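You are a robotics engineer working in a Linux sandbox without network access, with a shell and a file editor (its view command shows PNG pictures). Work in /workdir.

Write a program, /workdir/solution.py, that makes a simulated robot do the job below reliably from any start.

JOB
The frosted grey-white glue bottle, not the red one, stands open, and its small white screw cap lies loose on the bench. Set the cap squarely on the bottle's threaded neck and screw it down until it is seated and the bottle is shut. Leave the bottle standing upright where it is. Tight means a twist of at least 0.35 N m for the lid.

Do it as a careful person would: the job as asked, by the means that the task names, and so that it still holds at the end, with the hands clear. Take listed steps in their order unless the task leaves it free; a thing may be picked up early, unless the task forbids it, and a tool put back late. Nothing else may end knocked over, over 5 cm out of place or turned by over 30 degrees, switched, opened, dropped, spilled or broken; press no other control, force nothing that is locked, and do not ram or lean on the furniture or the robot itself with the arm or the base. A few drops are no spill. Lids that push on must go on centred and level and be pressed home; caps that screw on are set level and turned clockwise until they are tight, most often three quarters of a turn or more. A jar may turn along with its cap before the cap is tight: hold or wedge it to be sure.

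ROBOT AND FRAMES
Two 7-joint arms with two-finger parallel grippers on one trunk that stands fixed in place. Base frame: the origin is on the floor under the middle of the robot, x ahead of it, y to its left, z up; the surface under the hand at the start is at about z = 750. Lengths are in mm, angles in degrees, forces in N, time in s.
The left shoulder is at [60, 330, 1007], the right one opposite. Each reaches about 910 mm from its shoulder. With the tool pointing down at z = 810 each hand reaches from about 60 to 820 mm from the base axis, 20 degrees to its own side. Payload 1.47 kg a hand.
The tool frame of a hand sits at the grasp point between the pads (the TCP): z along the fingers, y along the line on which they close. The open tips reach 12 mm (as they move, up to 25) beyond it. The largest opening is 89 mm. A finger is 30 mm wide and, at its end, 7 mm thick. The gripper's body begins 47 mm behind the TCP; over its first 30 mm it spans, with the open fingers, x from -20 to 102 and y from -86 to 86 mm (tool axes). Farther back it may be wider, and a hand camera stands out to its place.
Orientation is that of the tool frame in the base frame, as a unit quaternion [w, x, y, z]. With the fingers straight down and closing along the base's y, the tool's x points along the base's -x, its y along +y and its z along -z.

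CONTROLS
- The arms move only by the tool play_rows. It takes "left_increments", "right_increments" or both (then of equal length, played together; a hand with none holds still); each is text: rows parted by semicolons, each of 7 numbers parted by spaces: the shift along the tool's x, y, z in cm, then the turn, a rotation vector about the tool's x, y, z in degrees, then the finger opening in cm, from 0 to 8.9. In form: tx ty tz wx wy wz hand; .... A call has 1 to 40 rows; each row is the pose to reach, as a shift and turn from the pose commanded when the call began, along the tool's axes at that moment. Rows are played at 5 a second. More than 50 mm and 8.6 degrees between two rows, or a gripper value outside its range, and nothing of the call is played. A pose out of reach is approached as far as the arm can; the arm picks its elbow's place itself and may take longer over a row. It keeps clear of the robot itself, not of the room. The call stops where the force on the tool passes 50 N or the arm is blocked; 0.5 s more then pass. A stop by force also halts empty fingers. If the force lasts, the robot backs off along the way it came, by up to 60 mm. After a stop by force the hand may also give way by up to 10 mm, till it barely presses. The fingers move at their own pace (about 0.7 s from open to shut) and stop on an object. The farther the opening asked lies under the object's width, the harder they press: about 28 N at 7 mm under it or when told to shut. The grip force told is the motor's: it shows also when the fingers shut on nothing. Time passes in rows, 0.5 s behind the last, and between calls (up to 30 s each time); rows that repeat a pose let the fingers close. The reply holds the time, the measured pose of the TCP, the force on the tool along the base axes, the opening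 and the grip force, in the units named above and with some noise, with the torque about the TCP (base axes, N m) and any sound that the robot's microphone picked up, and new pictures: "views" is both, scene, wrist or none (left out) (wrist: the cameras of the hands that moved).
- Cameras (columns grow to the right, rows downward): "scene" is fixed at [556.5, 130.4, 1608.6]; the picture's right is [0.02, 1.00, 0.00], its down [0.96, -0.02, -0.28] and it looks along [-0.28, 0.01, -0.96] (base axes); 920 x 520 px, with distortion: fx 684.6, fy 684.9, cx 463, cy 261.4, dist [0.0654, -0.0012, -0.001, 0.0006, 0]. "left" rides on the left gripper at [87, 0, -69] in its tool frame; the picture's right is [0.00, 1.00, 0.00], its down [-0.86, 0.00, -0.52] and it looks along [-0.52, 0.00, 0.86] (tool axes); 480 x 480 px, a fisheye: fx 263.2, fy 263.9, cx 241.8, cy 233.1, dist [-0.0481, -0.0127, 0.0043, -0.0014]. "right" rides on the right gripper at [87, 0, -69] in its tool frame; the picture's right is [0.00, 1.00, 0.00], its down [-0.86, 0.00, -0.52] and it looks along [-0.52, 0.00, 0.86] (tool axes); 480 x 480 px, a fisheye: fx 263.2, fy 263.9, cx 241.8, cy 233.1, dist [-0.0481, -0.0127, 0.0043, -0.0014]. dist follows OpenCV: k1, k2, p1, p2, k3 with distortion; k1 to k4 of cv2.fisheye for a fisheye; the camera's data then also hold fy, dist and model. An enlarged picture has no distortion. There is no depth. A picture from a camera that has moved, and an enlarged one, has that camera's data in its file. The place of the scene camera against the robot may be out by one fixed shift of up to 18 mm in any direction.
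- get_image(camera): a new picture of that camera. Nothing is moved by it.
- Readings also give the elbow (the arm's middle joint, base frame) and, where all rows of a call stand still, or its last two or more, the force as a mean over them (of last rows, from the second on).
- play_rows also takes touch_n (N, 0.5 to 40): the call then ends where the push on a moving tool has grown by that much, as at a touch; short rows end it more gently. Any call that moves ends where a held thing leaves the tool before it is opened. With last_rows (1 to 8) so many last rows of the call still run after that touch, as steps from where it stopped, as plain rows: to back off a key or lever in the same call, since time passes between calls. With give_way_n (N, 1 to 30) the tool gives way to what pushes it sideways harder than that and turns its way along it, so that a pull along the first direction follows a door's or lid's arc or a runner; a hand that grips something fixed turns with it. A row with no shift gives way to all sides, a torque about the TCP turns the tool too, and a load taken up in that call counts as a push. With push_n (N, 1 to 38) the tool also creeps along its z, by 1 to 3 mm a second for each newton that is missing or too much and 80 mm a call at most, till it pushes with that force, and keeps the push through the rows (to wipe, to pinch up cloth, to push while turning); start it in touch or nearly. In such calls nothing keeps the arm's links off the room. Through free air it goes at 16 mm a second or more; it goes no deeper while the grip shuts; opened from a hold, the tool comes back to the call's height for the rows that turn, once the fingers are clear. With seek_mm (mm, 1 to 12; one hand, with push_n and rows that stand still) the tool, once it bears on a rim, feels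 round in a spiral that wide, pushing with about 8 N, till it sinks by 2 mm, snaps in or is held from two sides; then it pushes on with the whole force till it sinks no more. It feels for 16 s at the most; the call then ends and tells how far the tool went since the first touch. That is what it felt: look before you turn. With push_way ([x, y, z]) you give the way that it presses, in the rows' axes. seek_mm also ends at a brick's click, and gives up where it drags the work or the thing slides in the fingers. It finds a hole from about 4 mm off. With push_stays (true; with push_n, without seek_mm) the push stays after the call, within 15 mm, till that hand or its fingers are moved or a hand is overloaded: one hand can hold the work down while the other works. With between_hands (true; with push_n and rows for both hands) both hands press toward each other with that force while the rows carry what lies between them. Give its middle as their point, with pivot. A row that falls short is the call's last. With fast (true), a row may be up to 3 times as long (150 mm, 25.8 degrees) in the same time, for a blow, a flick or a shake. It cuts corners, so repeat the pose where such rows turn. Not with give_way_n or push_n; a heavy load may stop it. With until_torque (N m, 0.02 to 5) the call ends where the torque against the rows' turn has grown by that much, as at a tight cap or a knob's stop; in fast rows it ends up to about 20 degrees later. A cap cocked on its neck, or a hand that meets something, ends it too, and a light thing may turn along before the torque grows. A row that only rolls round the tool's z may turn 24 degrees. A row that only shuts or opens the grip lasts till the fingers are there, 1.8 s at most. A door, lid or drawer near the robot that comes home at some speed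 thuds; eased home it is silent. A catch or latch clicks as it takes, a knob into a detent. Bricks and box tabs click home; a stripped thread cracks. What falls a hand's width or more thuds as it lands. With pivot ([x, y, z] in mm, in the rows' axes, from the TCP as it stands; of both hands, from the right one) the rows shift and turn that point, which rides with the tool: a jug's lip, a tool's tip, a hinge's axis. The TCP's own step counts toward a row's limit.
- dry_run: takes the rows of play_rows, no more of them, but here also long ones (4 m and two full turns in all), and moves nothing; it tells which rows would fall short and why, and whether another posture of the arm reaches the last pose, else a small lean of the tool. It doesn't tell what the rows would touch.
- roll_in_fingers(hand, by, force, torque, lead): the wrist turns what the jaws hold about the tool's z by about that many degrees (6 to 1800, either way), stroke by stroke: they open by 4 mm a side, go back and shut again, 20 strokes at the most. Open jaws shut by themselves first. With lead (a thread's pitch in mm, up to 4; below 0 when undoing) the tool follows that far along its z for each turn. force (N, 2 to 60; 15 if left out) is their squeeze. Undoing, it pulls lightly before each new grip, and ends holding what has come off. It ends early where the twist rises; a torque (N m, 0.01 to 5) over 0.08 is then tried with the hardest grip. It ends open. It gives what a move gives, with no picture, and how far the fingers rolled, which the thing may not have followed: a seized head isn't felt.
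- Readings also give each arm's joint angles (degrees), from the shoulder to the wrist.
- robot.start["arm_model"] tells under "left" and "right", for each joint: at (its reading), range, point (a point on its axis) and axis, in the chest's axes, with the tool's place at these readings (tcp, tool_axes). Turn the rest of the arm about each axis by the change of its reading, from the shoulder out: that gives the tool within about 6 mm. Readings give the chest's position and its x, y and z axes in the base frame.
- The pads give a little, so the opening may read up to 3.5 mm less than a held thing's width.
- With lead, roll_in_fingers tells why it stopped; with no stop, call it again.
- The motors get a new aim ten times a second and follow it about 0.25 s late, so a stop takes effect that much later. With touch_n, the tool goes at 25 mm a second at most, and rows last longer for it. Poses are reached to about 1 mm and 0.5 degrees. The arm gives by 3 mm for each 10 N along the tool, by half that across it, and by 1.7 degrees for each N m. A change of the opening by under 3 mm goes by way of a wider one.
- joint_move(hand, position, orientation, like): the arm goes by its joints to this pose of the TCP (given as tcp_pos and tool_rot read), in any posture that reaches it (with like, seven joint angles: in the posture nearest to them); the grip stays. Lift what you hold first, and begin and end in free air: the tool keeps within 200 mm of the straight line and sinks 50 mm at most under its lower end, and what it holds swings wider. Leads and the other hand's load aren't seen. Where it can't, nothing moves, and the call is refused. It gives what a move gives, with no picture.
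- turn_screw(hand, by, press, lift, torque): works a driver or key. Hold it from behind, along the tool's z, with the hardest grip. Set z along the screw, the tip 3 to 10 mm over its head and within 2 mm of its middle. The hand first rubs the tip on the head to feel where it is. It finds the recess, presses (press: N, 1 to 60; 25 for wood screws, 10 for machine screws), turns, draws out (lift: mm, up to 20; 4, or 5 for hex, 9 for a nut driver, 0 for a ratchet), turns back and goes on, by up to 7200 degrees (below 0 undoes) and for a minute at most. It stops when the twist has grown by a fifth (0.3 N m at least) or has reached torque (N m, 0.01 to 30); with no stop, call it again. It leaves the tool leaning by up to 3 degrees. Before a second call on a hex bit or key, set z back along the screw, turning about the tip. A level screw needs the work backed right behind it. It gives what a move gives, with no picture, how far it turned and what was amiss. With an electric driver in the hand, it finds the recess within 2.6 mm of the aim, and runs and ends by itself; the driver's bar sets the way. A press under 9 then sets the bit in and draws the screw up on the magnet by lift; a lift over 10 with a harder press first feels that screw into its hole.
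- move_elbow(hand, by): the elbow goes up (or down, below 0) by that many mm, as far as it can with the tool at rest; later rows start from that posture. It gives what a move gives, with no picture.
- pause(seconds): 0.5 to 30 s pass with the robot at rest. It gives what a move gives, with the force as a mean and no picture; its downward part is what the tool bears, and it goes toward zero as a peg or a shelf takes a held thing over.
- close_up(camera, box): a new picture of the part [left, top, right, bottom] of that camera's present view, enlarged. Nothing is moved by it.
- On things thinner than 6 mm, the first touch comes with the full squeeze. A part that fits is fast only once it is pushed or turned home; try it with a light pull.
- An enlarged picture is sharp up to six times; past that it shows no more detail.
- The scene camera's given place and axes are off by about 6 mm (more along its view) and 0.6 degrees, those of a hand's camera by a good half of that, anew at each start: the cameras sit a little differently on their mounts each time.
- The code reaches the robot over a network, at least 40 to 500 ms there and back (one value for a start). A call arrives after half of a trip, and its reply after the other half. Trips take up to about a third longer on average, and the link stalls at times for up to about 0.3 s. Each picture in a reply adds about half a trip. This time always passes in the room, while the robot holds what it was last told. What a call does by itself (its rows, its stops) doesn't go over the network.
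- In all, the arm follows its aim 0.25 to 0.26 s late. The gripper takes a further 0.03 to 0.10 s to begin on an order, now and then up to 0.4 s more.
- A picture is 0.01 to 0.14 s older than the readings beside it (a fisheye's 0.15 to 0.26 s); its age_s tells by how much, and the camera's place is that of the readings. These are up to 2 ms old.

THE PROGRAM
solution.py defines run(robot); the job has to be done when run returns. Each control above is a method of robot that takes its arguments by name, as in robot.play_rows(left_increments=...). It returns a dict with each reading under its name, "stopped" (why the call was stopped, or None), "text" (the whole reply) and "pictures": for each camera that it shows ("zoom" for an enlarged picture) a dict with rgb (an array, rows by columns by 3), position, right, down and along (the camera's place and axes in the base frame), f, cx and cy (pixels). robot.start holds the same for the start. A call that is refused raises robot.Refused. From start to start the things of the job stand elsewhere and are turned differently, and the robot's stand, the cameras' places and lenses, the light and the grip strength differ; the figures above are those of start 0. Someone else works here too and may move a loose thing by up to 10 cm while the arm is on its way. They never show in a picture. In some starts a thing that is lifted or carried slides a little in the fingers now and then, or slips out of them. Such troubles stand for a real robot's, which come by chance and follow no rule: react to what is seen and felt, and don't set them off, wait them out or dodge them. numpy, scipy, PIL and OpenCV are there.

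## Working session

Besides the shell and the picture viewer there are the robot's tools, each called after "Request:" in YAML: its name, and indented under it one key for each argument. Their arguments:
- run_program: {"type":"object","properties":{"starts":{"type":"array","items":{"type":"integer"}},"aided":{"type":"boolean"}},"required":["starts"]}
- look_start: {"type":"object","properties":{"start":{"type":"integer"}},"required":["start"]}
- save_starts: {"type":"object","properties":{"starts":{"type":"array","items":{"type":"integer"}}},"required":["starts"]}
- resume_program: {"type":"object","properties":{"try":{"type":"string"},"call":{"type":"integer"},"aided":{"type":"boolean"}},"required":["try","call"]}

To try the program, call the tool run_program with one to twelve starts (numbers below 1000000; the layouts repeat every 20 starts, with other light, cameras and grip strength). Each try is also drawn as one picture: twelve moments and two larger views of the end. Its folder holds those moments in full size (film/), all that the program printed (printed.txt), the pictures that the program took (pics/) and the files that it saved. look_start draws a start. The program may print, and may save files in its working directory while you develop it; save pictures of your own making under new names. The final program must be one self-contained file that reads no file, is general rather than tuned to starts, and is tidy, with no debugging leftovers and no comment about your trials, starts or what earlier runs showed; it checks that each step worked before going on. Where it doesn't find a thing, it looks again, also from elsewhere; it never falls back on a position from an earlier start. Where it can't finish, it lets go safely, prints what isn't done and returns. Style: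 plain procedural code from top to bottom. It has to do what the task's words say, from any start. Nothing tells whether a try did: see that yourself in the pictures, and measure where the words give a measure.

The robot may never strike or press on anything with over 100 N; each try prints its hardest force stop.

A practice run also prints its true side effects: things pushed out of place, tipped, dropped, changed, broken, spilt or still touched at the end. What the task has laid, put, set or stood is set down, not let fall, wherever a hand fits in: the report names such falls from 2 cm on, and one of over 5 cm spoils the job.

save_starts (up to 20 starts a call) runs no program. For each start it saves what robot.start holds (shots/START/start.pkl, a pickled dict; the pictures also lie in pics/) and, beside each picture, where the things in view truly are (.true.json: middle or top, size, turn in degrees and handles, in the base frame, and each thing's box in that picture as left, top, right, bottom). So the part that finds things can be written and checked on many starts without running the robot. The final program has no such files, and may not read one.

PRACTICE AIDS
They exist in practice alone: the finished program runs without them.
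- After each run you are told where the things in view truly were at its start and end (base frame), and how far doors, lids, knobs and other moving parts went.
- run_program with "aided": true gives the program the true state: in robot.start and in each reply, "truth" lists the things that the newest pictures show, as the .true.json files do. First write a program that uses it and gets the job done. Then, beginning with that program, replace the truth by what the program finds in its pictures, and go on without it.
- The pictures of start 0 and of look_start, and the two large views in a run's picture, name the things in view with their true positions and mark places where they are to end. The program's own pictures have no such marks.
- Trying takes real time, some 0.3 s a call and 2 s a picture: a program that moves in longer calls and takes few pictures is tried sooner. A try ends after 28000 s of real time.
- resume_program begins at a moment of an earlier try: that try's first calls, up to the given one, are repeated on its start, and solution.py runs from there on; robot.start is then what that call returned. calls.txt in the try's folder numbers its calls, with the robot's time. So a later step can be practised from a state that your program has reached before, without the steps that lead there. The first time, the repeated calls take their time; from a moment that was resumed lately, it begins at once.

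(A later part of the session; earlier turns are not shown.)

Request:
run_program:
  starts: [40,41,43,44,48,51,55,56,58,59,68,64]

```text
start 40: the program ran to its end; ended at 179 s after 84 calls; force stops 0; side effects: none; picture: runs/018_start40/film.png
truly, at the start (base frame, mm): glue bottle middle [493.0, 156.0, 811.0], turned -89.0 degrees; lid middle [470.0, -20.0, 758.0], turned 90.0 degrees; lid middle [700.0, 200.0, 878.0], turned 46.0 degrees; bag of spare wheels middle [642.0, 332.0, 754.0]; glue remover bottle middle [700.0, 200.0, 816.0], turned 46.0 degrees; frosted plastic cup middle [659.0, 433.0, 793.0], turned 90.0 degrees
truly, at the end (base frame, mm): glue bottle middle [493.0, 155.0, 811.0], turned -90.0 degrees; lid middle [493.0, 155.0, 869.0], turned 144.0 degrees; lid middle [700.0, 200.0, 878.0], turned 46.0 degrees; glue remover bottle middle [700.0, 200.0, 816.0], turned 46.0 degrees; glue-stained reject hull middle [743.0, 16.0, 767.0], turned 152.0 degrees; bag of spare wheels middle [642.0, 332.0, 754.0]; tank hull middle [760.0, 55.0, 759.0], turned 151.0 degrees; domed cream lid middle [716.0, 341.0, 779.0], turned 90.0 degrees; hand cream pot middle [716.0, 341.0, 759.0], turned 90.0 degrees; hair tie middle [717.0, 344.0, 752.0]; frosted plastic cup middle [659.0, 433.0, 793.0], turned 90.0 degrees; taped toothpick middle [801.0, 239.0, 752.0], turned -173.0 degrees; wheel dish middle [793.0, 330.0, 757.0], turned 90.0 degrees; hatch cover middle [717.0, 432.0, 752.0], turned 90.0 degrees
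truly, parts that move: dial turns from 0 (shut) to 355 (open) degrees: 0 at the start, 0 to 0 on the way, 0 at the end; drying fan vanes turns from 0 (shut) to 180 (open) degrees: 0 at the start, 0 to 0 on the way, 0 at the end; drying fan speed dial turns from 0 (shut) to 120 (open) degrees: 0 at the start, 0 to 0 on the way, 0 at the end
seek 1 ['0.54']

start 41: the program ran to its end; ended at 214 s after 82 calls; force stops 0; side effects: none; picture: runs/018_start41/film.png
truly, at the start (base frame, mm): glue bottle middle [257.0, 219.0, 811.0], turned 43.0 degrees; masking tape middle [545.0, 570.0, 762.0], turned 90.0 degrees; frosted plastic cup middle [609.0, 433.0, 793.0], turned 90.0 degrees; lid middle [420.0, -20.0, 758.0], turned 90.0 degrees; bag of spare wheels middle [592.0, 332.0, 754.0]; reject bin middle [595.0, 720.0, 813.0], turned 90.0 degrees; lid middle [650.0, 200.0, 878.0], turned 46.0 degrees; domed cream lid middle [666.0, 341.0, 779.0], turned 90.0 degrees; mud flap middle [685.0, 456.0, 752.0], turned -76.0 degrees; mud flap middle [688.0, 429.0, 754.0], turned -171.0 degrees; mud flap middle [690.0, 447.0, 752.0], turned 16.0 degrees; hand cream pot middle [666.0, 341.0, 759.0], turned 90.0 degrees; taped flap dish middle [698.0, 443.0, 756.0], turned 90.0 degrees; mud flap middle [697.0, 438.0, 754.0], turned 121.0 degrees; mud flap middle [697.0, 421.0, 754.0], turned 10.0 degrees; mud flap middle [703.0, 444.0, 752.0], turned -58.0 degrees
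truly, at the end (base frame, mm): glue bottle middle [258.0, 219.0, 811.0], turned 43.0 degrees; lid middle [258.0, 219.0, 869.0], turned 180.0 degrees; lid middle [650.0, 200.0, 878.0], turned 46.0 degrees; glue remover bottle middle [650.0, 200.0, 816.0], turned 46.0 degrees; bag of spare wheels middle [592.0, 332.0, 754.0]; glue-stained reject hull middle [693.0, 16.0, 767.0], turned 152.0 degrees; tank hull middle [710.0, 54.0, 759.0], turned 151.0 degrees
truly, parts that move: dial turns from 0 (shut) to 355 (open) degrees: 0 at the start, 0 to 0 on the way, 0 at the end; drying fan vanes turns from 0 (shut) to 180 (open) degrees: 0 at the start, 0 to 0 on the way, 0 at the end; drying fan speed dial turns from 0 (shut) to 120 (open) degrees: 0 at the start, 0 to 0 on the way, 0 at the end
seek 1 ['0.52']

start 43: the program ran to its end; ended at 208 s after 82 calls; force stops 0; side effects: none; picture: runs/018_start43/film.png
truly, at the start (base frame, mm): glue bottle middle [441.0, 48.0, 811.0], turned 145.0 degrees; lid middle [470.0, -120.0, 758.0], turned 90.0 degrees; lid middle [700.0, 100.0, 878.0], turned 46.0 degrees; bag of spare wheels middle [642.0, 232.0, 754.0]; glue remover bottle middle [700.0, 100.0, 816.0], turned 46.0 degrees; frosted plastic cup middle [659.0, 333.0, 793.0], turned 90.0 degrees; domed cream lid middle [716.0, 241.0, 779.0], turned 90.0 degrees; glue-stained reject hull middle [744.0, -84.0, 767.0], turned 152.0 degrees; hand cream pot middle [716.0, 241.0, 759.0], turned 90.0 degrees; hair tie middle [717.0, 244.0, 752.0]; tank hull middle [760.0, -45.0, 759.0], turned 151.0 degrees; masking tape middle [595.0, 470.0, 762.0], turned 90.0 degrees
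truly, at the end (base frame, mm): glue bottle middle [441.0, 48.0, 811.0], turned 145.0 degrees; lid middle [441.0, 48.0, 869.0], turned 157.0 degrees; lid middle [700.0, 100.0, 878.0], turned 46.0 degrees; glue remover bottle middle [700.0, 100.0, 816.0], turned 46.0 degrees; glue-stained reject hull middle [744.0, -84.0, 767.0], turned 152.0 degrees; bag of spare wheels middle [642.0, 232.0, 754.0]; tank hull middle [760.0, -45.0, 759.0], turned 151.0 degrees; domed cream lid middle [716.0, 241.0, 779.0], turned 90.0 degrees; hand cream pot middle [716.0, 241.0, 759.0], turned 90.0 degrees; frosted plastic cup middle [659.0, 333.0, 793.0], turned 90.0 degrees; hair tie middle [717.0, 244.0, 752.0]
seek 0 ['0.53']

start 44: the program ran to its end; ended at 239 s after 100 calls; force stops 0; side effects: none; picture: runs/018_start44/film.png
truly, at the start (base frame, mm): glue bottle middle [314.0, 194.0, 811.0], turned -112.0 degrees; frosted plastic cup middle [609.0, 383.0, 793.0], turned 90.0 degrees; lid middle [420.0, -70.0, 758.0], turned 90.0 degrees; masking tape middle [545.0, 520.0, 762.0], turned 90.0 degrees; bag of spare wheels middle [592.0, 282.0, 754.0]; domed cream lid middle [666.0, 291.0, 779.0], turned 90.0 degrees; hand cream pot middle [666.0, 291.0, 759.0], turned 90.0 degrees; lid middle [650.0, 150.0, 878.0], turned 46.0 degrees; taped flap dish middle [697.0, 394.0, 756.0], turned 90.0 degrees; hair tie middle [667.0, 294.0, 752.0]; glue-stained reject hull middle [693.0, -34.0, 767.0], turned 152.0 degrees; glue remover bottle middle [650.0, 150.0, 816.0], turned 46.0 degrees; reject bin middle [595.0, 670.0, 813.0], turned 90.0 degrees; tank hull middle [710.0, 5.0, 759.0], turned 151.0 degrees; wheel dish middle [743.0,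 279.0, 757.0], turned 90.0 degrees; plate dish middle [819.0, 334.0, 757.0], turned 90.0 degrees
truly, at the end (base frame, mm): glue bottle middle [314.0, 194.0, 811.0], turned -111.0 degrees; lid middle [314.0, 194.0, 869.0], turned 172.0 degrees; lid middle [650.0, 150.0, 878.0], turned 46.0 degrees; glue remover bottle middle [650.0, 150.0, 816.0], turned 46.0 degrees; bag of spare wheels middle [592.0, 282.0, 754.0]; glue-stained reject hull middle [693.0, -34.0, 767.0], turned 152.0 degrees; tank hull middle [710.0, 5.0, 759.0], turned 151.0 degrees; frosted plastic cup middle [609.0, 383.0, 793.0], turned 90.0 degrees; domed cream lid middle [666.0, 291.0, 779.0], turned 90.0 degrees; hand cream pot middle [666.0, 291.0, 759.0], turned 90.0 degrees; hair tie middle [667.0, 294.0, 752.0]
truly, parts that move: dial turns from 0 (shut) to 355 (open) degrees: 0 at the start, 0 to 0 on the way, 0 at the end; drying fan vanes turns from 0 (shut) to 180 (open) degrees: 0 at the start, 0 to 0 on the way, 0 at the end
Starting over: stopped in row 13 (left hand): the held thing left the tool; the commanded pose is now the measured one
seek 0 ['0.51']

start 48: the program ran to its end; ended at 192 s after 79 calls; force stops 0; side effects: none; picture: runs/018_start48/film.png
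truly, at the start (base frame, mm): glue bottle middle [475.0, 172.0, 811.0], turned -53.0 degrees; lid middle [470.0, -70.0, 758.0], turned 90.0 degrees; frosted plastic cup middle [659.0, 383.0, 793.0], turned 90.0 degrees; lid middle [700.0, 150.0, 878.0], turned 46.0 degrees; bag of spare wheels middle [642.0, 282.0, 754.0]; masking tape middle [595.0, 520.0, 762.0], turned 90.0 degrees; domed cream lid middle [716.0, 291.0, 779.0], turned 90.0 degrees; glue remover bottle middle [700.0, 150.0, 816.0], turned 46.0 degrees; glue-stained reject hull middle [743.0, -34.0, 767.0], turned 152.0 degrees; hand cream pot middle [716.0, 291.0, 759.0], turned 90.0 degrees; hair tie middle [717.0, 294.0, 752.0]; tank hull middle [760.0, 5.0, 759.0], turned 151.0 degrees; taped flap dish middle [747.0, 394.0, 756.0], turned 90.0 degrees
truly, at the end (base frame, mm): glue bottle middle [476.0, 173.0, 811.0], turned -54.0 degrees; lid middle [476.0, 173.0, 869.0], turned 148.0 degrees; lid middle [700.0, 150.0, 878.0], turned 46.0 degrees; glue remover bottle middle [700.0, 150.0, 816.0], turned 46.0 degrees; bag of spare wheels middle [642.0, 282.0, 754.0]; glue-stained reject hull middle [743.0, -34.0, 767.0], turned 152.0 degrees; domed cream lid middle [716.0, 291.0, 779.0], turned 90.0 degrees; tank hull middle [760.0, 5.0, 759.0], turned 151.0 degrees; frosted plastic cup middle [659.0, 383.0, 793.0], turned 90.0 degrees; hand cream pot middle [716.0, 291.0, 759.0], turned 90.0 degrees; hair tie middle [717.0, 294.0, 752.0]; rolled tape stub middle [765.0, 296.0, 754.0], turned 93.0 degrees; mud flap middle [738.0, 379.0, 754.0], turned -171.0 degrees; wheel dish middle [793.0, 280.0, 757.0], turned 90.0 degrees; mud flap middle [737.0, 380.0, 752.0], turned 122.0 degrees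; mud flap middle [747.0, 372.0, 754.0], turned 10.0 degrees
truly, parts that move: dial turns from 0 (shut) to 355 (open) degrees: 0 at the start, 0 to 0 on the way, 0 at the end; drying fan vanes turns from 0 (shut) to 180 (open) degrees: 0 at the start, 0 to 0 on the way, 0 at the end
seek 0 ['0.56']

start 51: the program ran to its end; ended at 199 s after 94 calls; force stops 0; side effects: none; picture: runs/018_start51/film.png
truly, at the start (base frame, mm): glue bottle middle [336.0, 202.0, 811.0], turned -46.0 degrees; lid middle [650.0, 200.0, 878.0], turned 46.0 degrees; bag of spare wheels middle [592.0, 332.0, 754.0]; frosted plastic cup middle [609.0, 433.0, 793.0], turned 90.0 degrees; lid middle [420.0, -20.0, 758.0], turned 90.0 degrees; glue remover bottle middle [650.0, 200.0, 816.0], turned 46.0 degrees; domed cream lid middle [666.0, 341.0, 779.0], turned 90.0 degrees; hand cream pot middle [666.0, 341.0, 759.0], turned 90.0 degrees; hair tie middle [667.0, 344.0, 752.0]; masking tape middle [545.0, 570.0, 762.0], turned 90.0 degrees; glue-stained reject hull middle [693.0, 16.0, 767.0], turned 152.0 degrees; rolled tape stub middle [715.0, 345.0, 754.0], turned 93.0 degrees; taped flap dish middle [698.0, 443.0, 756.0], turned 90.0 degrees; tank hull middle [710.0, 54.0, 759.0], turned 151.0 degrees; armour plate middle [724.0, 348.0, 752.0], turned 110.0 degrees; armour plate middle [725.0, 331.0, 752.0], turned 130.0 degrees
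truly, at the end (base frame, mm): glue bottle middle [336.0, 201.0, 811.0], turned -47.0 degrees; lid middle [336.0, 201.0, 869.0], turned 170.0 degrees; lid middle [650.0, 200.0, 878.0], turned 46.0 degrees; glue remover bottle middle [650.0, 200.0, 816.0], turned 46.0 degrees; glue-stained reject hull middle [693.0, 16.0, 767.0], turned 152.0 degrees; tank hull middle [710.0, 54.0, 759.0], turned 151.0 degrees; bag of spare wheels middle [592.0, 332.0, 754.0]; frosted plastic cup middle [609.0, 433.0, 793.0], turned 90.0 degrees; domed cream lid middle [666.0, 341.0, 779.0], turned 90.0 degrees; hand cream pot middle [666.0, 341.0, 759.0], turned 90.0 degrees; hair tie middle [667.0, 344.0, 752.0]
truly, parts that move: dial turns from 0 (shut) to 355 (open) degrees: 0 at the start, 0 to 0 on the way, 0 at the end; drying fan vanes turns from 0 (shut) to 180 (open) degrees: 0 at the start, 0 to 0 on the way, 0 at the end; drying fan speed dial turns from 0 (shut) to 120 (open) degrees: 0 at the start, 0 to 0 on the way, 0 at the end
seek 1 ['0.55']

start 55: the program ran to its end; ended at 185 s after 79 calls; force stops 0; side effects: none; picture: runs/018_start55/film.png
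truly, at the start (base frame, mm): glue bottle middle [485.0, 96.0, 811.0], turned -141.0 degrees; lid middle [470.0, -70.0, 758.0], turned 90.0 degrees; lid middle [700.0, 150.0, 878.0], turned 46.0 degrees; glue remover bottle middle [700.0, 150.0, 816.0], turned 46.0 degrees
truly, at the end (base frame, mm): glue bottle middle [484.0, 96.0, 811.0], turned -141.0 degrees; lid middle [484.0, 96.0, 869.0], turned 148.0 degrees; lid middle [700.0, 150.0, 878.0], turned 46.0 degrees; glue remover bottle middle [700.0, 150.0, 816.0], turned 46.0 degrees; glue-stained reject hull middle [743.0, -34.0, 767.0], turned 152.0 degrees; tank hull middle [760.0, 5.0, 759.0], turned 151.0 degrees; bag of spare wheels middle [642.0, 282.0, 754.0]; domed cream lid middle [716.0, 291.0, 779.0], turned 90.0 degrees; hand cream pot middle [716.0, 291.0, 759.0], turned 90.0 degrees; hair tie middle [717.0, 294.0, 752.0]; frosted plastic cup middle [659.0, 383.0, 793.0], turned 90.0 degrees; rolled tape stub middle [765.0, 296.0, 754.0], turned 93.0 degrees; taped toothpick middle [801.0, 189.0, 752.0], turned -173.0 degrees; wheel dish middle [793.0, 280.0, 757.0], turned 90.0 degrees
truly, parts that move: dial turns from 0 (shut) to 355 (open) degrees: 0 at the start, 0 to 0 on the way, 0 at the end
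seek 0 ['0.60']

start 56: the program ran to its end; ended at 198 s after 78 calls; force stops 0; side effects: none; picture: runs/018_start56/film.png
truly, at the start (base frame, mm): glue bottle middle [430.0, 201.0, 811.0], turned 168.0 degrees; lid middle [520.0, -120.0, 758.0], turned 90.0 degrees; lid middle [750.0, 100.0, 878.0], turned 46.0 degrees; glue remover bottle middle [750.0, 100.0, 816.0], turned 46.0 degrees; glue-stained reject hull middle [793.0, -84.0, 767.0], turned 152.0 degrees; tank hull middle [810.0, -46.0, 759.0], turned 151.0 degrees; bag of spare wheels middle [692.0, 232.0, 754.0]; frosted plastic cup middle [709.0, 333.0, 793.0], turned 90.0 degrees
truly, at the end (base frame, mm): glue bottle middle [431.0, 201.0, 811.0], turned 168.0 degrees; lid middle [431.0, 201.0, 869.0], turned 153.0 degrees; lid middle [750.0, 100.0, 878.0], turned 46.0 degrees; glue remover bottle middle [750.0, 100.0, 816.0], turned 46.0 degrees; bag of spare wheels middle [692.0, 232.0, 754.0]; frosted plastic cup middle [709.0, 333.0, 793.0], turned 90.0 degrees; domed cream lid middle [766.0, 241.0, 779.0], turned 90.0 degrees; hand cream pot middle [766.0, 241.0, 759.0], turned 90.0 degrees; masking tape middle [645.0, 470.0, 762.0], turned 90.0 degrees; glue-stained reject hull middle [793.0, -84.0, 767.0], turned 152.0 degrees; hair tie middle [767.0, 244.0, 752.0]; tank hull middle [810.0, -46.0, 759.0], turned 151.0 degrees
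seek 0 ['0.55']

start 58: the program ran to its end; ended at 178 s after 71 calls; force stops 0; side effects: none; picture: runs/018_start58/film.png
truly, at the start (base frame, mm): glue bottle middle [472.0, 202.0, 811.0], turned -165.0 degrees; lid middle [470.0, -20.0, 758.0], turned 90.0 degrees; lid middle [700.0, 200.0, 878.0], turned 46.0 degrees; glue-stained reject hull middle [743.0, 16.0, 767.0], turned 152.0 degrees; frosted plastic cup middle [659.0, 433.0, 793.0], turned 90.0 degrees; bag of spare wheels middle [642.0, 332.0, 754.0]; tank hull middle [760.0, 55.0, 759.0], turned 151.0 degrees; glue remover bottle middle [700.0, 200.0, 816.0], turned 46.0 degrees; domed cream lid middle [716.0, 341.0, 779.0], turned 90.0 degrees; masking tape middle [595.0, 570.0, 762.0], turned 90.0 degrees
truly, at the end (base frame, mm): glue bottle middle [471.0, 202.0, 811.0], turned -165.0 degrees; lid middle [471.0, 202.0, 869.0], turned 148.0 degrees; lid middle [700.0, 200.0, 878.0], turned 46.0 degrees; glue remover bottle middle [700.0, 200.0, 816.0], turned 46.0 degrees; bag of spare wheels middle [642.0, 332.0, 754.0]; glue-stained reject hull middle [743.0, 16.0, 767.0], turned 152.0 degrees; tank hull middle [760.0, 55.0, 759.0], turned 151.0 degrees; domed cream lid middle [716.0, 341.0, 779.0], turned 90.0 degrees; frosted plastic cup middle [659.0, 433.0, 793.0], turned 90.0 degrees; hand cream pot middle [716.0, 341.0, 759.0], turned 90.0 degrees; hair tie middle [717.0, 344.0, 752.0]; rolled tape stub middle [765.0, 346.0, 754.0], turned 93.0 degrees; hatch cover middle [717.0, 432.0, 752.0], turned 90.0 degrees; wheel dish middle [793.0, 330.0, 757.0], turned 90.0 degrees; taped toothpick middle [801.0, 239.0, 752.0], turned -173.0 degrees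; mud flap middle [738.0, 429.0, 754.0], turned -171.0 degrees
truly, parts that move: dial turns from 0 (shut) to 355 (open) degrees: 0 at the start, 0 to 0 on the way, 0 at the end; drying fan vanes turns from 0 (shut) to 180 (open) degrees: 0 at the start, 0 to 0 on the way, 0 at the end; drying fan speed dial turns from 0 (shut) to 120 (open) degrees: 0 at the start, 0 to 0 on the way, 0 at the end
seek 0 ['0.55']

start 59: the program ran to its end; ended at 199 s after 87 calls; force stops 0; side effects: none; picture: runs/018_start59/film.png
truly, at the start (base frame, mm): glue bottle middle [263.0, 72.0, 811.0], turned 170.0 degrees; lid middle [420.0, -70.0, 758.0], turned 90.0 degrees; lid middle [650.0, 150.0, 878.0], turned 46.0 degrees; bag of spare wheels middle [592.0, 282.0, 754.0]; glue remover bottle middle [650.0, 150.0, 816.0], turned 46.0 degrees; frosted plastic cup middle [609.0, 383.0, 793.0], turned 90.0 degrees; glue-stained reject hull middle [693.0, -34.0, 767.0], turned 152.0 degrees; domed cream lid middle [666.0, 291.0, 779.0], turned 90.0 degrees; hand cream pot middle [666.0, 291.0, 759.0], turned 90.0 degrees; tank hull middle [710.0, 5.0, 759.0], turned 151.0 degrees; hair tie middle [667.0, 294.0, 752.0]; dial middle [560.0, -510.0, 798.0], turned to 0.0 degrees (shut 0.0, open 355.0); hatch cover middle [667.0, 382.0, 752.0], turned 90.0 degrees; curing timer middle [560.0, -510.0, 767.0], turned 100.0 degrees; masking tape middle [545.0, 520.0, 762.0], turned 90.0 degrees; mud flap middle [688.0, 379.0, 754.0], turned -171.0 degrees
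truly, at the end (base frame, mm): glue bottle middle [263.0, 72.0, 811.0], turned 170.0 degrees; lid middle [263.0, 72.0, 869.0], turned -173.0 degrees; lid middle [650.0, 150.0, 878.0], turned 46.0 degrees; glue remover bottle middle [650.0, 150.0, 816.0], turned 46.0 degrees; glue-stained reject hull middle [693.0, -34.0, 767.0], turned 152.0 degrees; tank hull middle [710.0, 5.0, 759.0], turned 151.0 degrees
truly, parts that move: dial turns from 0 (shut) to 355 (open) degrees: 0 at the start, 0 to 0 on the way, 0 at the end; drying fan vanes turns from 0 (shut) to 180 (open) degrees: 0 at the start, 0 to 0 on the way, 0 at the end
seek 1 ['0.51']

start 68: the program ran to its end; ended at 178 s after 77 calls; force stops 0; side effects: none; picture: runs/018_start68/film.png
truly, at the start (base frame, mm): glue bottle middle [475.0, 172.0, 811.0], turned -53.0 degrees; lid middle [470.0, -70.0, 758.0], turned 90.0 degrees; lid middle [700.0, 150.0, 878.0], turned 46.0 degrees; glue-stained reject hull middle [743.0, -34.0, 767.0], turned 152.0 degrees; bag of spare wheels middle [642.0, 282.0, 754.0]; frosted plastic cup middle [659.0, 383.0, 793.0], turned 90.0 degrees; glue remover bottle middle [700.0, 150.0, 816.0], turned 46.0 degrees; tank hull middle [760.0, 5.0, 759.0], turned 151.0 degrees; domed cream lid middle [716.0, 291.0, 779.0], turned 90.0 degrees
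truly, at the end (base frame, mm): glue bottle middle [475.0, 172.0, 811.0], turned -54.0 degrees; lid middle [475.0, 172.0, 869.0], turned 144.0 degrees; lid middle [700.0, 150.0, 878.0], turned 46.0 degrees; glue remover bottle middle [700.0, 150.0, 816.0], turned 46.0 degrees; bag of spare wheels middle [642.0, 282.0, 754.0]; glue-stained reject hull middle [743.0, -34.0, 767.0], turned 152.0 degrees; domed cream lid middle [716.0, 291.0, 779.0], turned 90.0 degrees; frosted plastic cup middle [659.0, 383.0, 793.0], turned 90.0 degrees; tank hull middle [760.0, 5.0, 759.0], turned 151.0 degrees; hand cream pot middle [716.0, 291.0, 759.0], turned 90.0 degrees; hair tie middle [717.0, 294.0, 752.0]; rolled tape stub middle [765.0, 296.0, 754.0], turned 93.0 degrees; mud flap middle [738.0, 379.0, 754.0], turned -171.0 degrees; wheel dish middle [793.0, 280.0, 757.0], turned 90.0 degrees; mud flap middle [737.0, 380.0, 752.0], turned 122.0 degrees; mud flap middle [747.0, 372.0, 754.0], turned 10.0 degrees
truly, parts that move: dial turns from 0 (shut) to 355 (open) degrees: 0 at the start, 0 to 0 on the way, 0 at the end
seek 0 ['0.54']

start 64: the program ran to its end; ended at 210 s after 94 calls; force stops 0; side effects: none; picture: runs/018_start64/film.png
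truly, at the start (base frame, mm): glue bottle middle [314.0, 194.0, 811.0], turned -112.0 degrees; lid middle [650.0, 150.0, 878.0], turned 46.0 degrees; lid middle [420.0, -70.0, 758.0], turned 90.0 degrees; glue remover bottle middle [650.0, 150.0, 816.0], turned 46.0 degrees; glue-stained reject hull middle [693.0, -34.0, 767.0], turned 152.0 degrees; tank hull middle [710.0, 4.0, 759.0], turned 151.0 degrees; bag of spare wheels middle [592.0, 282.0, 754.0]; frosted plastic cup middle [609.0, 383.0, 793.0], turned 90.0 degrees; domed cream lid middle [666.0, 291.0, 779.0], turned 90.0 degrees; hand cream pot middle [666.0, 291.0, 759.0], turned 90.0 degrees; hair tie middle [667.0, 294.0, 752.0]
truly, at the end (base frame, mm): glue bottle middle [314.0, 194.0, 811.0], turned -112.0 degrees; lid middle [314.0, 194.0, 869.0], turned 174.0 degrees; lid middle [650.0, 150.0, 878.0], turned 46.0 degrees; glue remover bottle middle [650.0, 150.0, 816.0], turned 46.0 degrees; bag of spare wheels middle [592.0, 282.0, 754.0]; glue-stained reject hull middle [693.0, -34.0, 767.0], turned 152.0 degrees; tank hull middle [710.0, 4.0, 759.0], turned 151.0 degrees; frosted plastic cup middle [609.0, 383.0, 793.0], turned 90.0 degrees; domed cream lid middle [666.0, 291.0, 779.0], turned 90.0 degrees; hand cream pot middle [666.0, 291.0, 759.0], turned 90.0 degrees; hair tie middle [667.0, 294.0, 752.0]
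truly, parts that move: dial turns from 0 (shut) to 355 (open) degrees: 0 at the start, 0 to 0 on the way, 0 at the end; drying fan vanes turns from 0 (shut) to 180 (open) degrees: 0 at the start, 0 to 0 on the way, 0 at the end
seek 1 ['0.52']
```

```bash
cd /workdir; wc dev/main.py; cat dev/main.py | sed -n 1,330p
```

```text
  748  4787 34882 dev/main.py
"""Screw the loose cap onto the open glue bottle.

One hand fetches the cap, sets it on the neck and turns it; the other holds the bottle from the
side and watches the neck with its camera. Things are found by matching their outlines to the
edges in the pictures. A step that fails raises RuntimeError: the hands then draw back, and the
work goes on from a fresh look at the bench. Lengths are in mm and angles in degrees.
"""
import cv2
import numpy as np
from scipy.spatial.transform import Rotation

UP = np.array([0.0, 0.0, 1.0])
SIDE = {"left": 1, "right": -1}
OTHER = {"left": "right", "right": "left"}

BENCH = 750
MOUTH = BENCH + 123
WAIST = BENCH + 62      # where the bottle is held
TRAVEL = BENCH + 200    # a hand at this height carries the cap clear of the bottles
SUNK, SEATED = -1, -4   # the cap's middle over the mouth: resting on the thread, and screwed home
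TIGHT = 0.5             # N m, with a margin over the 0.35 that is asked for

TIPS = 25               # the fingertips beyond the TCP when they hold the cap
PINCH = 18.5            # the cap's middle beyond the TCP in a grip from above
SHUT, AJAR, WIDE = 0, 46, 89
HOLD_LEAN = 82
HAND_BOXES = np.array([[[-16, 14, -10], [16, 34, TIPS]], [[-16, -34, -10], [16, -14, TIPS]],
                       [[-20, -66, -70], [20, 66, -10]], [[-56, -60, -250], [40, 60, -62]],
                       [[20, -22, -90], [102, 22, -47]]])
UPRIGHT_JOINTS = [15, -10, 0, 120, 0, 70, 15]
LOOKOUTS = [(420, 230, 0), (330, 170, 0), (530, 260, 0), (380, 380, -60)]   # left hand's x, y, yaw

# A shape is a list of turned parts: (brighter +1, darker -1 or either 0, [(radius, height), ...]).
BODY = [(0, [(25.5, -123), (27.5, -120), (27.5, -41), (25.5, -35.5), (12, -16.5)])]
NECK = [(1, [(13.4, -16.9), (13.8, -16.4), (13.8, -15.8), (13.4, -15.3)]), (0, [(11.1, -15.2), (11.1, 0)])]
CAP = [(0, [(13.7, -7.8), (13.7, 7.8)])]
BORE = [(-1, [(11.4, 8)])]
MATCH = 0.4             # the least score of an outline that counts as seen

CELL = 2.0
MAP = np.stack(np.meshgrid(np.arange(140, 780, CELL), np.arange(-600, 600, CELL), indexing="ij"), -1)
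MAP = np.dstack([MAP, np.full(MAP.shape[:2], BENCH + 8.0)])


# ---- Geometry

def require(condition, complaint):
    if not condition:
        raise RuntimeError(complaint)


def unit(vector):
    return vector / (np.linalg.norm(vector, axis=-1, keepdims=True) + 1e-9)


def toward(yaw):
    return np.array([np.cos(np.radians(yaw)), np.sin(np.radians(yaw)), 0.0])


def heading(vector):
    return np.degrees(np.arctan2(vector[1], vector[0]))


def wrap(angle):
    return (angle + 180) % 360 - 180


def level(point, z):
    return np.array([point[0], point[1], z], float)


def apart(a, b):
    return np.hypot(a[..., 0] - b[0], a[..., 1] - b[1])


def attitude(yaw, lean=0):
    """Tool axes with the camera side toward yaw and the fingers swung up to that side by lean."""
    c, s = np.cos(np.radians(lean)), np.sin(np.radians(lean))
    x, z = c * toward(yaw) + s * UP, s * toward(yaw) - c * UP
    return np.column_stack([x, np.cross(z, x), z])


def shoulder(arm):
    return np.array([60.0, 330.0 * SIDE[arm], 1007.0])


def bearing(arm, point):
    return heading(point - shoulder(arm))


def pose(reading, arm):
    w, x, y, z = reading[arm + "_tool_rot"]
    return np.array(reading[arm + "_tcp_pos"], float), Rotation.from_quat([x, y, z, w]).as_matrix()


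def stance(rig, arm):
    """The hand's place, yaw and lean as measured last."""
    place, axes = pose(rig["now"], arm)
    return place, heading(np.cross(UP, axes[:, 1])), np.degrees(np.arctan2(axes[2, 0], -axes[2, 2]))


def posture(rig, arm, target, axes, like, stiffness):
    """Joint angles near `like` for a pose, the joints' places, and how much leeway the arm has left."""
    model = rig["robot"].start["arm_model"][arm]
    joints, weight = np.array(like, float), np.diag(np.square(stiffness))
    for _ in range(30):
        turn, shift, points, lines = np.eye(3), np.array(rig["now"]["chest position"]), [], []
        for point, line, change in zip(np.array(model["point"]), unit(np.array(model["axis"])), joints - model["at"]):
            points.append(turn @ point + shift)
            lines.append(turn @ line)
            step = cv2.Rodrigues(line * np.radians(change))[0]
            turn, shift = turn @ step, shift + turn @ (point - step @ point)
        tcp = turn @ model["tcp"] + shift
        error = np.r_[target - tcp, 200 * cv2.Rodrigues(axes @ np.array(model["tool_axes"]) @ turn.T)[0].ravel()]
        slope = np.hstack([np.cross(lines, tcp - np.array(points)), 200 * np.array(lines)])
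        change = np.degrees(np.linalg.solve(slope @ slope.T + weight + 100 * np.eye(7),
                                            slope @ error + weight @ np.radians(like - joints)))
        joints += change * 20 / max(20, abs(change).max())
    low, high = np.array(model["range"]).T
    return joints, np.array(points), min(3 * (joints - low).min(), 3 * (high - joints).min(), 120 - 20 * np.linalg.norm(error))


def clearance(place, axes, bottle):
    """The gap between a hand in this pose and the bottle."""
    heights, radii = np.array([-110, -90, -70, -50, -40, -25, -10]), np.array([28, 28, 28, 28, 28, 20, 14])
    spine = ((bottle + heights[:, None] * UP - place) @ axes)[:, None]
    gaps = np.linalg.norm(spine - np.clip(spine, HAND_BOXES[:, 0], HAND_BOXES[:, 1]), axis=-1)
    return (gaps - radii[:, None]).min()


# ---- Pictures

def project(cam, points):
    x, y, z = np.moveaxis((points - cam["position"]) @ np.array([cam["right"], cam["down"], cam["along"]]).T, -1, 0)
    if cam.get("model") == "fisheye":
        off = np.hypot(x, y) + 1e-9
        angle = np.arctan2(off, z)
        scale = angle * np.polyval([*cam["dist"][::-1], 1], angle ** 2) / off
    else:
        scale = 1 / np.maximum(z, 1)
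    return np.stack([cam["cx"] + cam["f"] * x * scale, cam["cy"] + cam.get("fy", cam["f"]) * y * scale], -1)


def sample(image, cam, points):
    return cv2.remap(image, project(cam, points).astype(np.float32), None, cv2.INTER_LINEAR)


def drop_to(cam, point, z):
    """Where the line of sight through the point has the height z."""
    ray = point - cam["position"]
    return cam["position"] + ray * (z - cam["position"][2]) / ray[2]


def outline(cam, shape, centre, axis=UP, spacing=2.0):
    """Points on the shape's visible edges, their outward normals in the picture, and the contrast due."""
    eye = cam["position"] - centre
    height = eye @ axis
    near = unit(eye - height * axis + 1e-6)
    away = eye @ near
    points, tangents, signs = [], [], []
    for sign, profile in shape:
        profile = np.array([(0, profile[0][1]), *profile, (0, profile[-1][1])], float)
        faces = unit(np.diff(profile, axis=0)[:, ::-1] * [1, -1])
        for (r, z), (next_r, next_z), below, above in zip(profile[1:-1], profile[2:], faces[:-1], faces[1:]):
            a = np.linspace(-np.pi, np.pi, int(2 * np.pi * r / spacing), endpoint=False)
            sees_below, sees_above = (f[0] * (away * np.cos(a) - r) + f[1] * (height - z) > 0 for f in (below, above))
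            rim = sees_below != sees_above
            shown = rim | (sees_below & (below @ above < 0.5))
            points.append(np.c_[r * np.cos(a), r * np.sin(a), 0 * a + z][shown])
            tangents.append((np.c_[-np.sin(a), np.cos(a), 0 * a] * np.where(sees_above, 1, -1)[:, None])[shown])
            signs.append(sign * rim[shown])
            cos = (r - above[1] * (height - z) / (above[0] + 1e-9)) / (away + 1e-9)
            if next_r > 0 and abs(cos) < 1:
                share = np.linspace(0, 1, 2 * int(np.hypot(next_r - r, next_z - z) / spacing) + 1)[1::2, None]
                for way in (1, -1):
                    out = np.array([cos, way * np.sqrt(1 - cos ** 2), 0])
                    flank = (next_r - r) * out + (next_z - z) * UP
                    points.append(r * out + z * UP + share * flank)
                    tangents.append(way * unit(flank) + 0 * share)
                    signs.append(np.full(len(share), sign))
    frame = np.array([near, np.cross(axis, near), axis])
    points, tangents = centre + np.vstack(points) @ frame, np.vstack(tangents) @ frame
    along = project(cam, points + 0.1 * tangents) - project(cam, points)
    return points, unit(along[:, ::-1] * [-1, 1]), np.concatenate(signs)


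def gradients(cam, blur):
    """The picture's gradients, scaled so that an edge reads as its relative contrast."""
    grey = cv2.GaussianBlur(np.log(cam["rgb"].mean(2, dtype=np.float32) + 12), (0, 0), blur)
    return np.dstack([cv2.Sobel(grey, -1, 1, 0), cv2.Sobel(grey, -1, 0, 1)]) * float(0.31 * np.hypot(blur, 0.8))


def match(cam, gradient, edges, shifts):
    """For each shift of the outline, how well the picture's edges run along it (1 at best)."""
    points, normals, signs = edges
    found = sample(gradient, cam, points + shifts[:, None])
    across = found[..., 0] * normals[:, 0] + found[..., 1] * normals[:, 1]
    along = found[..., 0] * normals[:, 1] - found[..., 1] * normals[:, 0]
    agreement = np.where(signs == 0, abs(across) - abs(along), -signs * across)
    return (agreement / np.sqrt(across ** 2 + along ** 2 + 0.08 ** 2)).mean(1)


def lattice(counts):
    return np.stack(np.meshgrid(*[np.arange(-n, n + 1.0) for n in counts]), -1).reshape(-1, 3)


def peaks(points, scores, spacing, count):
    """The best few (score, point) pairs that lie well apart."""
    found, scores = [], scores.copy()
    while len(found) < count and scores.max() > -1:
        best = scores.argmax()
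        found.append((scores[best], points[best]))
        scores[np.linalg.norm(points - points[best], axis=1) < spacing] = -1
    return found


def fit(cam, shape, guess, span, axis=UP, depth=12, step=1.2, finest=0.15, rivals=4, slack=200):
    """(score, place) of the shape, sought within span across the line of sight and depth along it.

    A place loses more of its score the farther it lies to the side of the guess: 0.1 at slack.
    """
    ray = unit(guess - cam["position"])
    across = unit(np.cross(ray, cam["down"]))
    basis = np.array([across, np.cross(ray, across), 3 * ray])
    pixels = cam["f"] / np.linalg.norm(guess - cam["position"])
    counts, found = np.ceil(np.array([span, span, depth / 3]) / step), [(0, guess)]
    while step >= finest:
        shifts = lattice(counts) * step @ basis
        gradient = gradients(cam, max(1.0, 0.4 * step * pixels))
        places = np.vstack([place + shifts for _, place in found])
        scores = np.concatenate([match(cam, gradient, outline(cam, shape, place, axis), shifts) for _, place in found])
        found = peaks(places, scores - 0.1 * (apart(places, guess) / slack) ** 2, 4, rivals)
        step, counts = step / 2, np.where(counts > 0, 3, 0)
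    return found[0]


def fit_loose_cap(cam, guess):
    """(score, middle, axis) of a cap that lies flat or on its side; the axis points to the end in view."""
    score, place = fit(cam, CAP, level(guess, BENCH + 8), 20, finest=0.3)
    flat = score, drop_to(cam, place, BENCH + 8), UP
    if score > 0.6:
        return flat
    place, yaw = level(guess, BENCH + 14), 0
    for turns, span, depth, step in ((range(0, 180, 15), 20, 0, 1.5), (range(-9, 10, 3), 2, 12, 0.75)):
        tries = [(*fit(cam, CAP, place, span, toward(yaw + turn), depth, step, step / 2, 1), yaw + turn) for turn in turns]
        score, place, yaw = max(tries, key=lambda entry: entry[0])
    axis = toward(yaw) * np.sign(toward(yaw) @ (cam["position"] - place))
    return flat if flat[0] > score else (score, drop_to(cam, place, BENCH + 14), axis)


def is_red(cam, bottle):
    ring = np.array([[bottle + 22 * toward(yaw) - 35 * UP for yaw in range(0, 360, 15)]])
    red, green, _ = np.median(sample(cam["rgb"], cam, ring)[0], 0) / np.median(cam["rgb"], (0, 1))
    return red > 1.3 * green


def scan(cam, shape, z, step):
    """Places all over the bench, at the height z, and how well the shape fits at each."""
    gradient, shifts = gradients(cam, 0.4 * step), lattice((21 // step + 1, 21 // step + 1, 0)) * step
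    tiles = [level(point, z) for point in MAP[11::22, 11::22].reshape(-1, 3)]
    tiles = [tile for tile in tiles if unit(tile - cam["position"]) @ cam["along"] > 0.45]
    scores = [match(cam, gradient, outline(cam, shape, tile, spacing=4), shifts) for tile in tiles]
    return np.vstack([tile + shifts for tile in tiles]), np.concatenate(scores)


def bench_map(cam):
    """For each cell of MAP: whether it shows the bench, and how much darker than the bench around it."""
    grey = sample(cam["rgb"].mean(2).astype(np.uint8), cam, MAP)
    around = cv2.medianBlur(grey, 85) + 1.0
    lit = around > 0.55 * np.percentile(around, 95)
    return lit, np.clip(1 - grey / around, -0.1, 0.2) * lit


def cap_candidates(cams, bottle):
    """Places worth a closer look, taken by turns: small dark-rimmed spots on bare bench, and cap-like outlines."""
    radius = CELL * np.hypot(*np.mgrid[-20:21, -20:21])
    spot, ring = radius < 20, (radius > 27) & (radius < 40)
    spots, outlines = 0, []
    for cam in cams:
        lit, dark = bench_map(cam)
        hidden = np.array([drop_to(cam, point, BENCH + 8) for point in outline(cam, BODY + NECK, bottle)[0]])
        hidden = cv2.convexHull(((hidden - MAP[0, 0])[:, 1::-1] / CELL).astype(np.int32))
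        cv2.fillConvexPoly(dark, hidden, 0)
        inside = cv2.filter2D(abs(dark), -1, spot / spot.sum())
        outside = cv2.filter2D(np.where(lit, np.maximum(dark, -0.3 * dark), 0.06), -1, ring / ring.sum())
        spots = spots + np.maximum(0, inside - 3 * outside)
        outlines += [(score, place) for score, place in peaks(*scan(cam, CAP, BENCH + 8, 2), 35, 8)
                     if cv2.pointPolygonTest(hidden, ((place - MAP[0, 0])[1::-1] / CELL).tolist(), False) < 0]
    guesses = []
    for pair in zip(peaks(MAP.reshape(-1, 3), spots.ravel(), 35, 6), sorted(outlines, key=lambda entry: -entry[0])):
        guesses += [place for _, place in pair if all(apart(place, other) > 12 for other in guesses)]
    return guesses


def free_room(cams, bottle, cap):
    """For each cell of MAP, the distance to the nearest thing or edge of the bench."""
    bare = np.zeros(MAP.shape[:2], bool)
    for lit, dark in map(bench_map, cams):
        bare |= lit & (cv2.dilate(cv2.blur(dark, (3, 3)), np.ones((9, 9))) < 0.15)
    if cap is not None:
        bare |= apart(MAP, cap) < 45
    bare &= apart(MAP, bottle) > 30
    return CELL * cv2.distanceTransform(np.pad(bare, 1).astype(np.uint8), cv2.DIST_L2, 5)[1:-1, 1:-1]


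# ---- Moves

def play(rig, arm, rows, **options):
    """Play rows of (shift, turn) at the hand's present opening; tell why they stopped, if they did."""
    rows = [[*np.divide(row[:3], 10), *row[3:], rig["gap"][arm] / 10] for row in rows]
    text = "; ".join(" ".join(f"{value:.3f}" for value in row) for row in rows)
    rig["now"] = rig["robot"].play_rows(**{arm + "_increments": text}, **options)
    return rig["now"]["stopped"]


def fingers(rig, arm, gap):
    rig["gap"][arm], rig["load"][arm] = gap, None
    play(rig, arm, np.zeros((2, 6)))
    return rig["now"][arm + "_finger_gap"]


def glide(rig, arm, target, yaw, lean=0, pace=40, **options):
    """Ease the hand along a straight line; the wrist rolls the way that keeps it inside its range."""
    place, *angles = stance(rig, arm)
    ends = np.array([[*place, *angles], [*target, yaw, lean]])
    for end in ends:
        end[3] = bearing(arm, end[:3]) + wrap(end[3] - bearing(arm, end[:3]))
    change = ends[1] - ends[0]
    count = int(2 + 1.5 * max(np.linalg.norm(change[:3]) / pace, np.linalg.norm(change[3:]) / 8))
    if count > 38:
```

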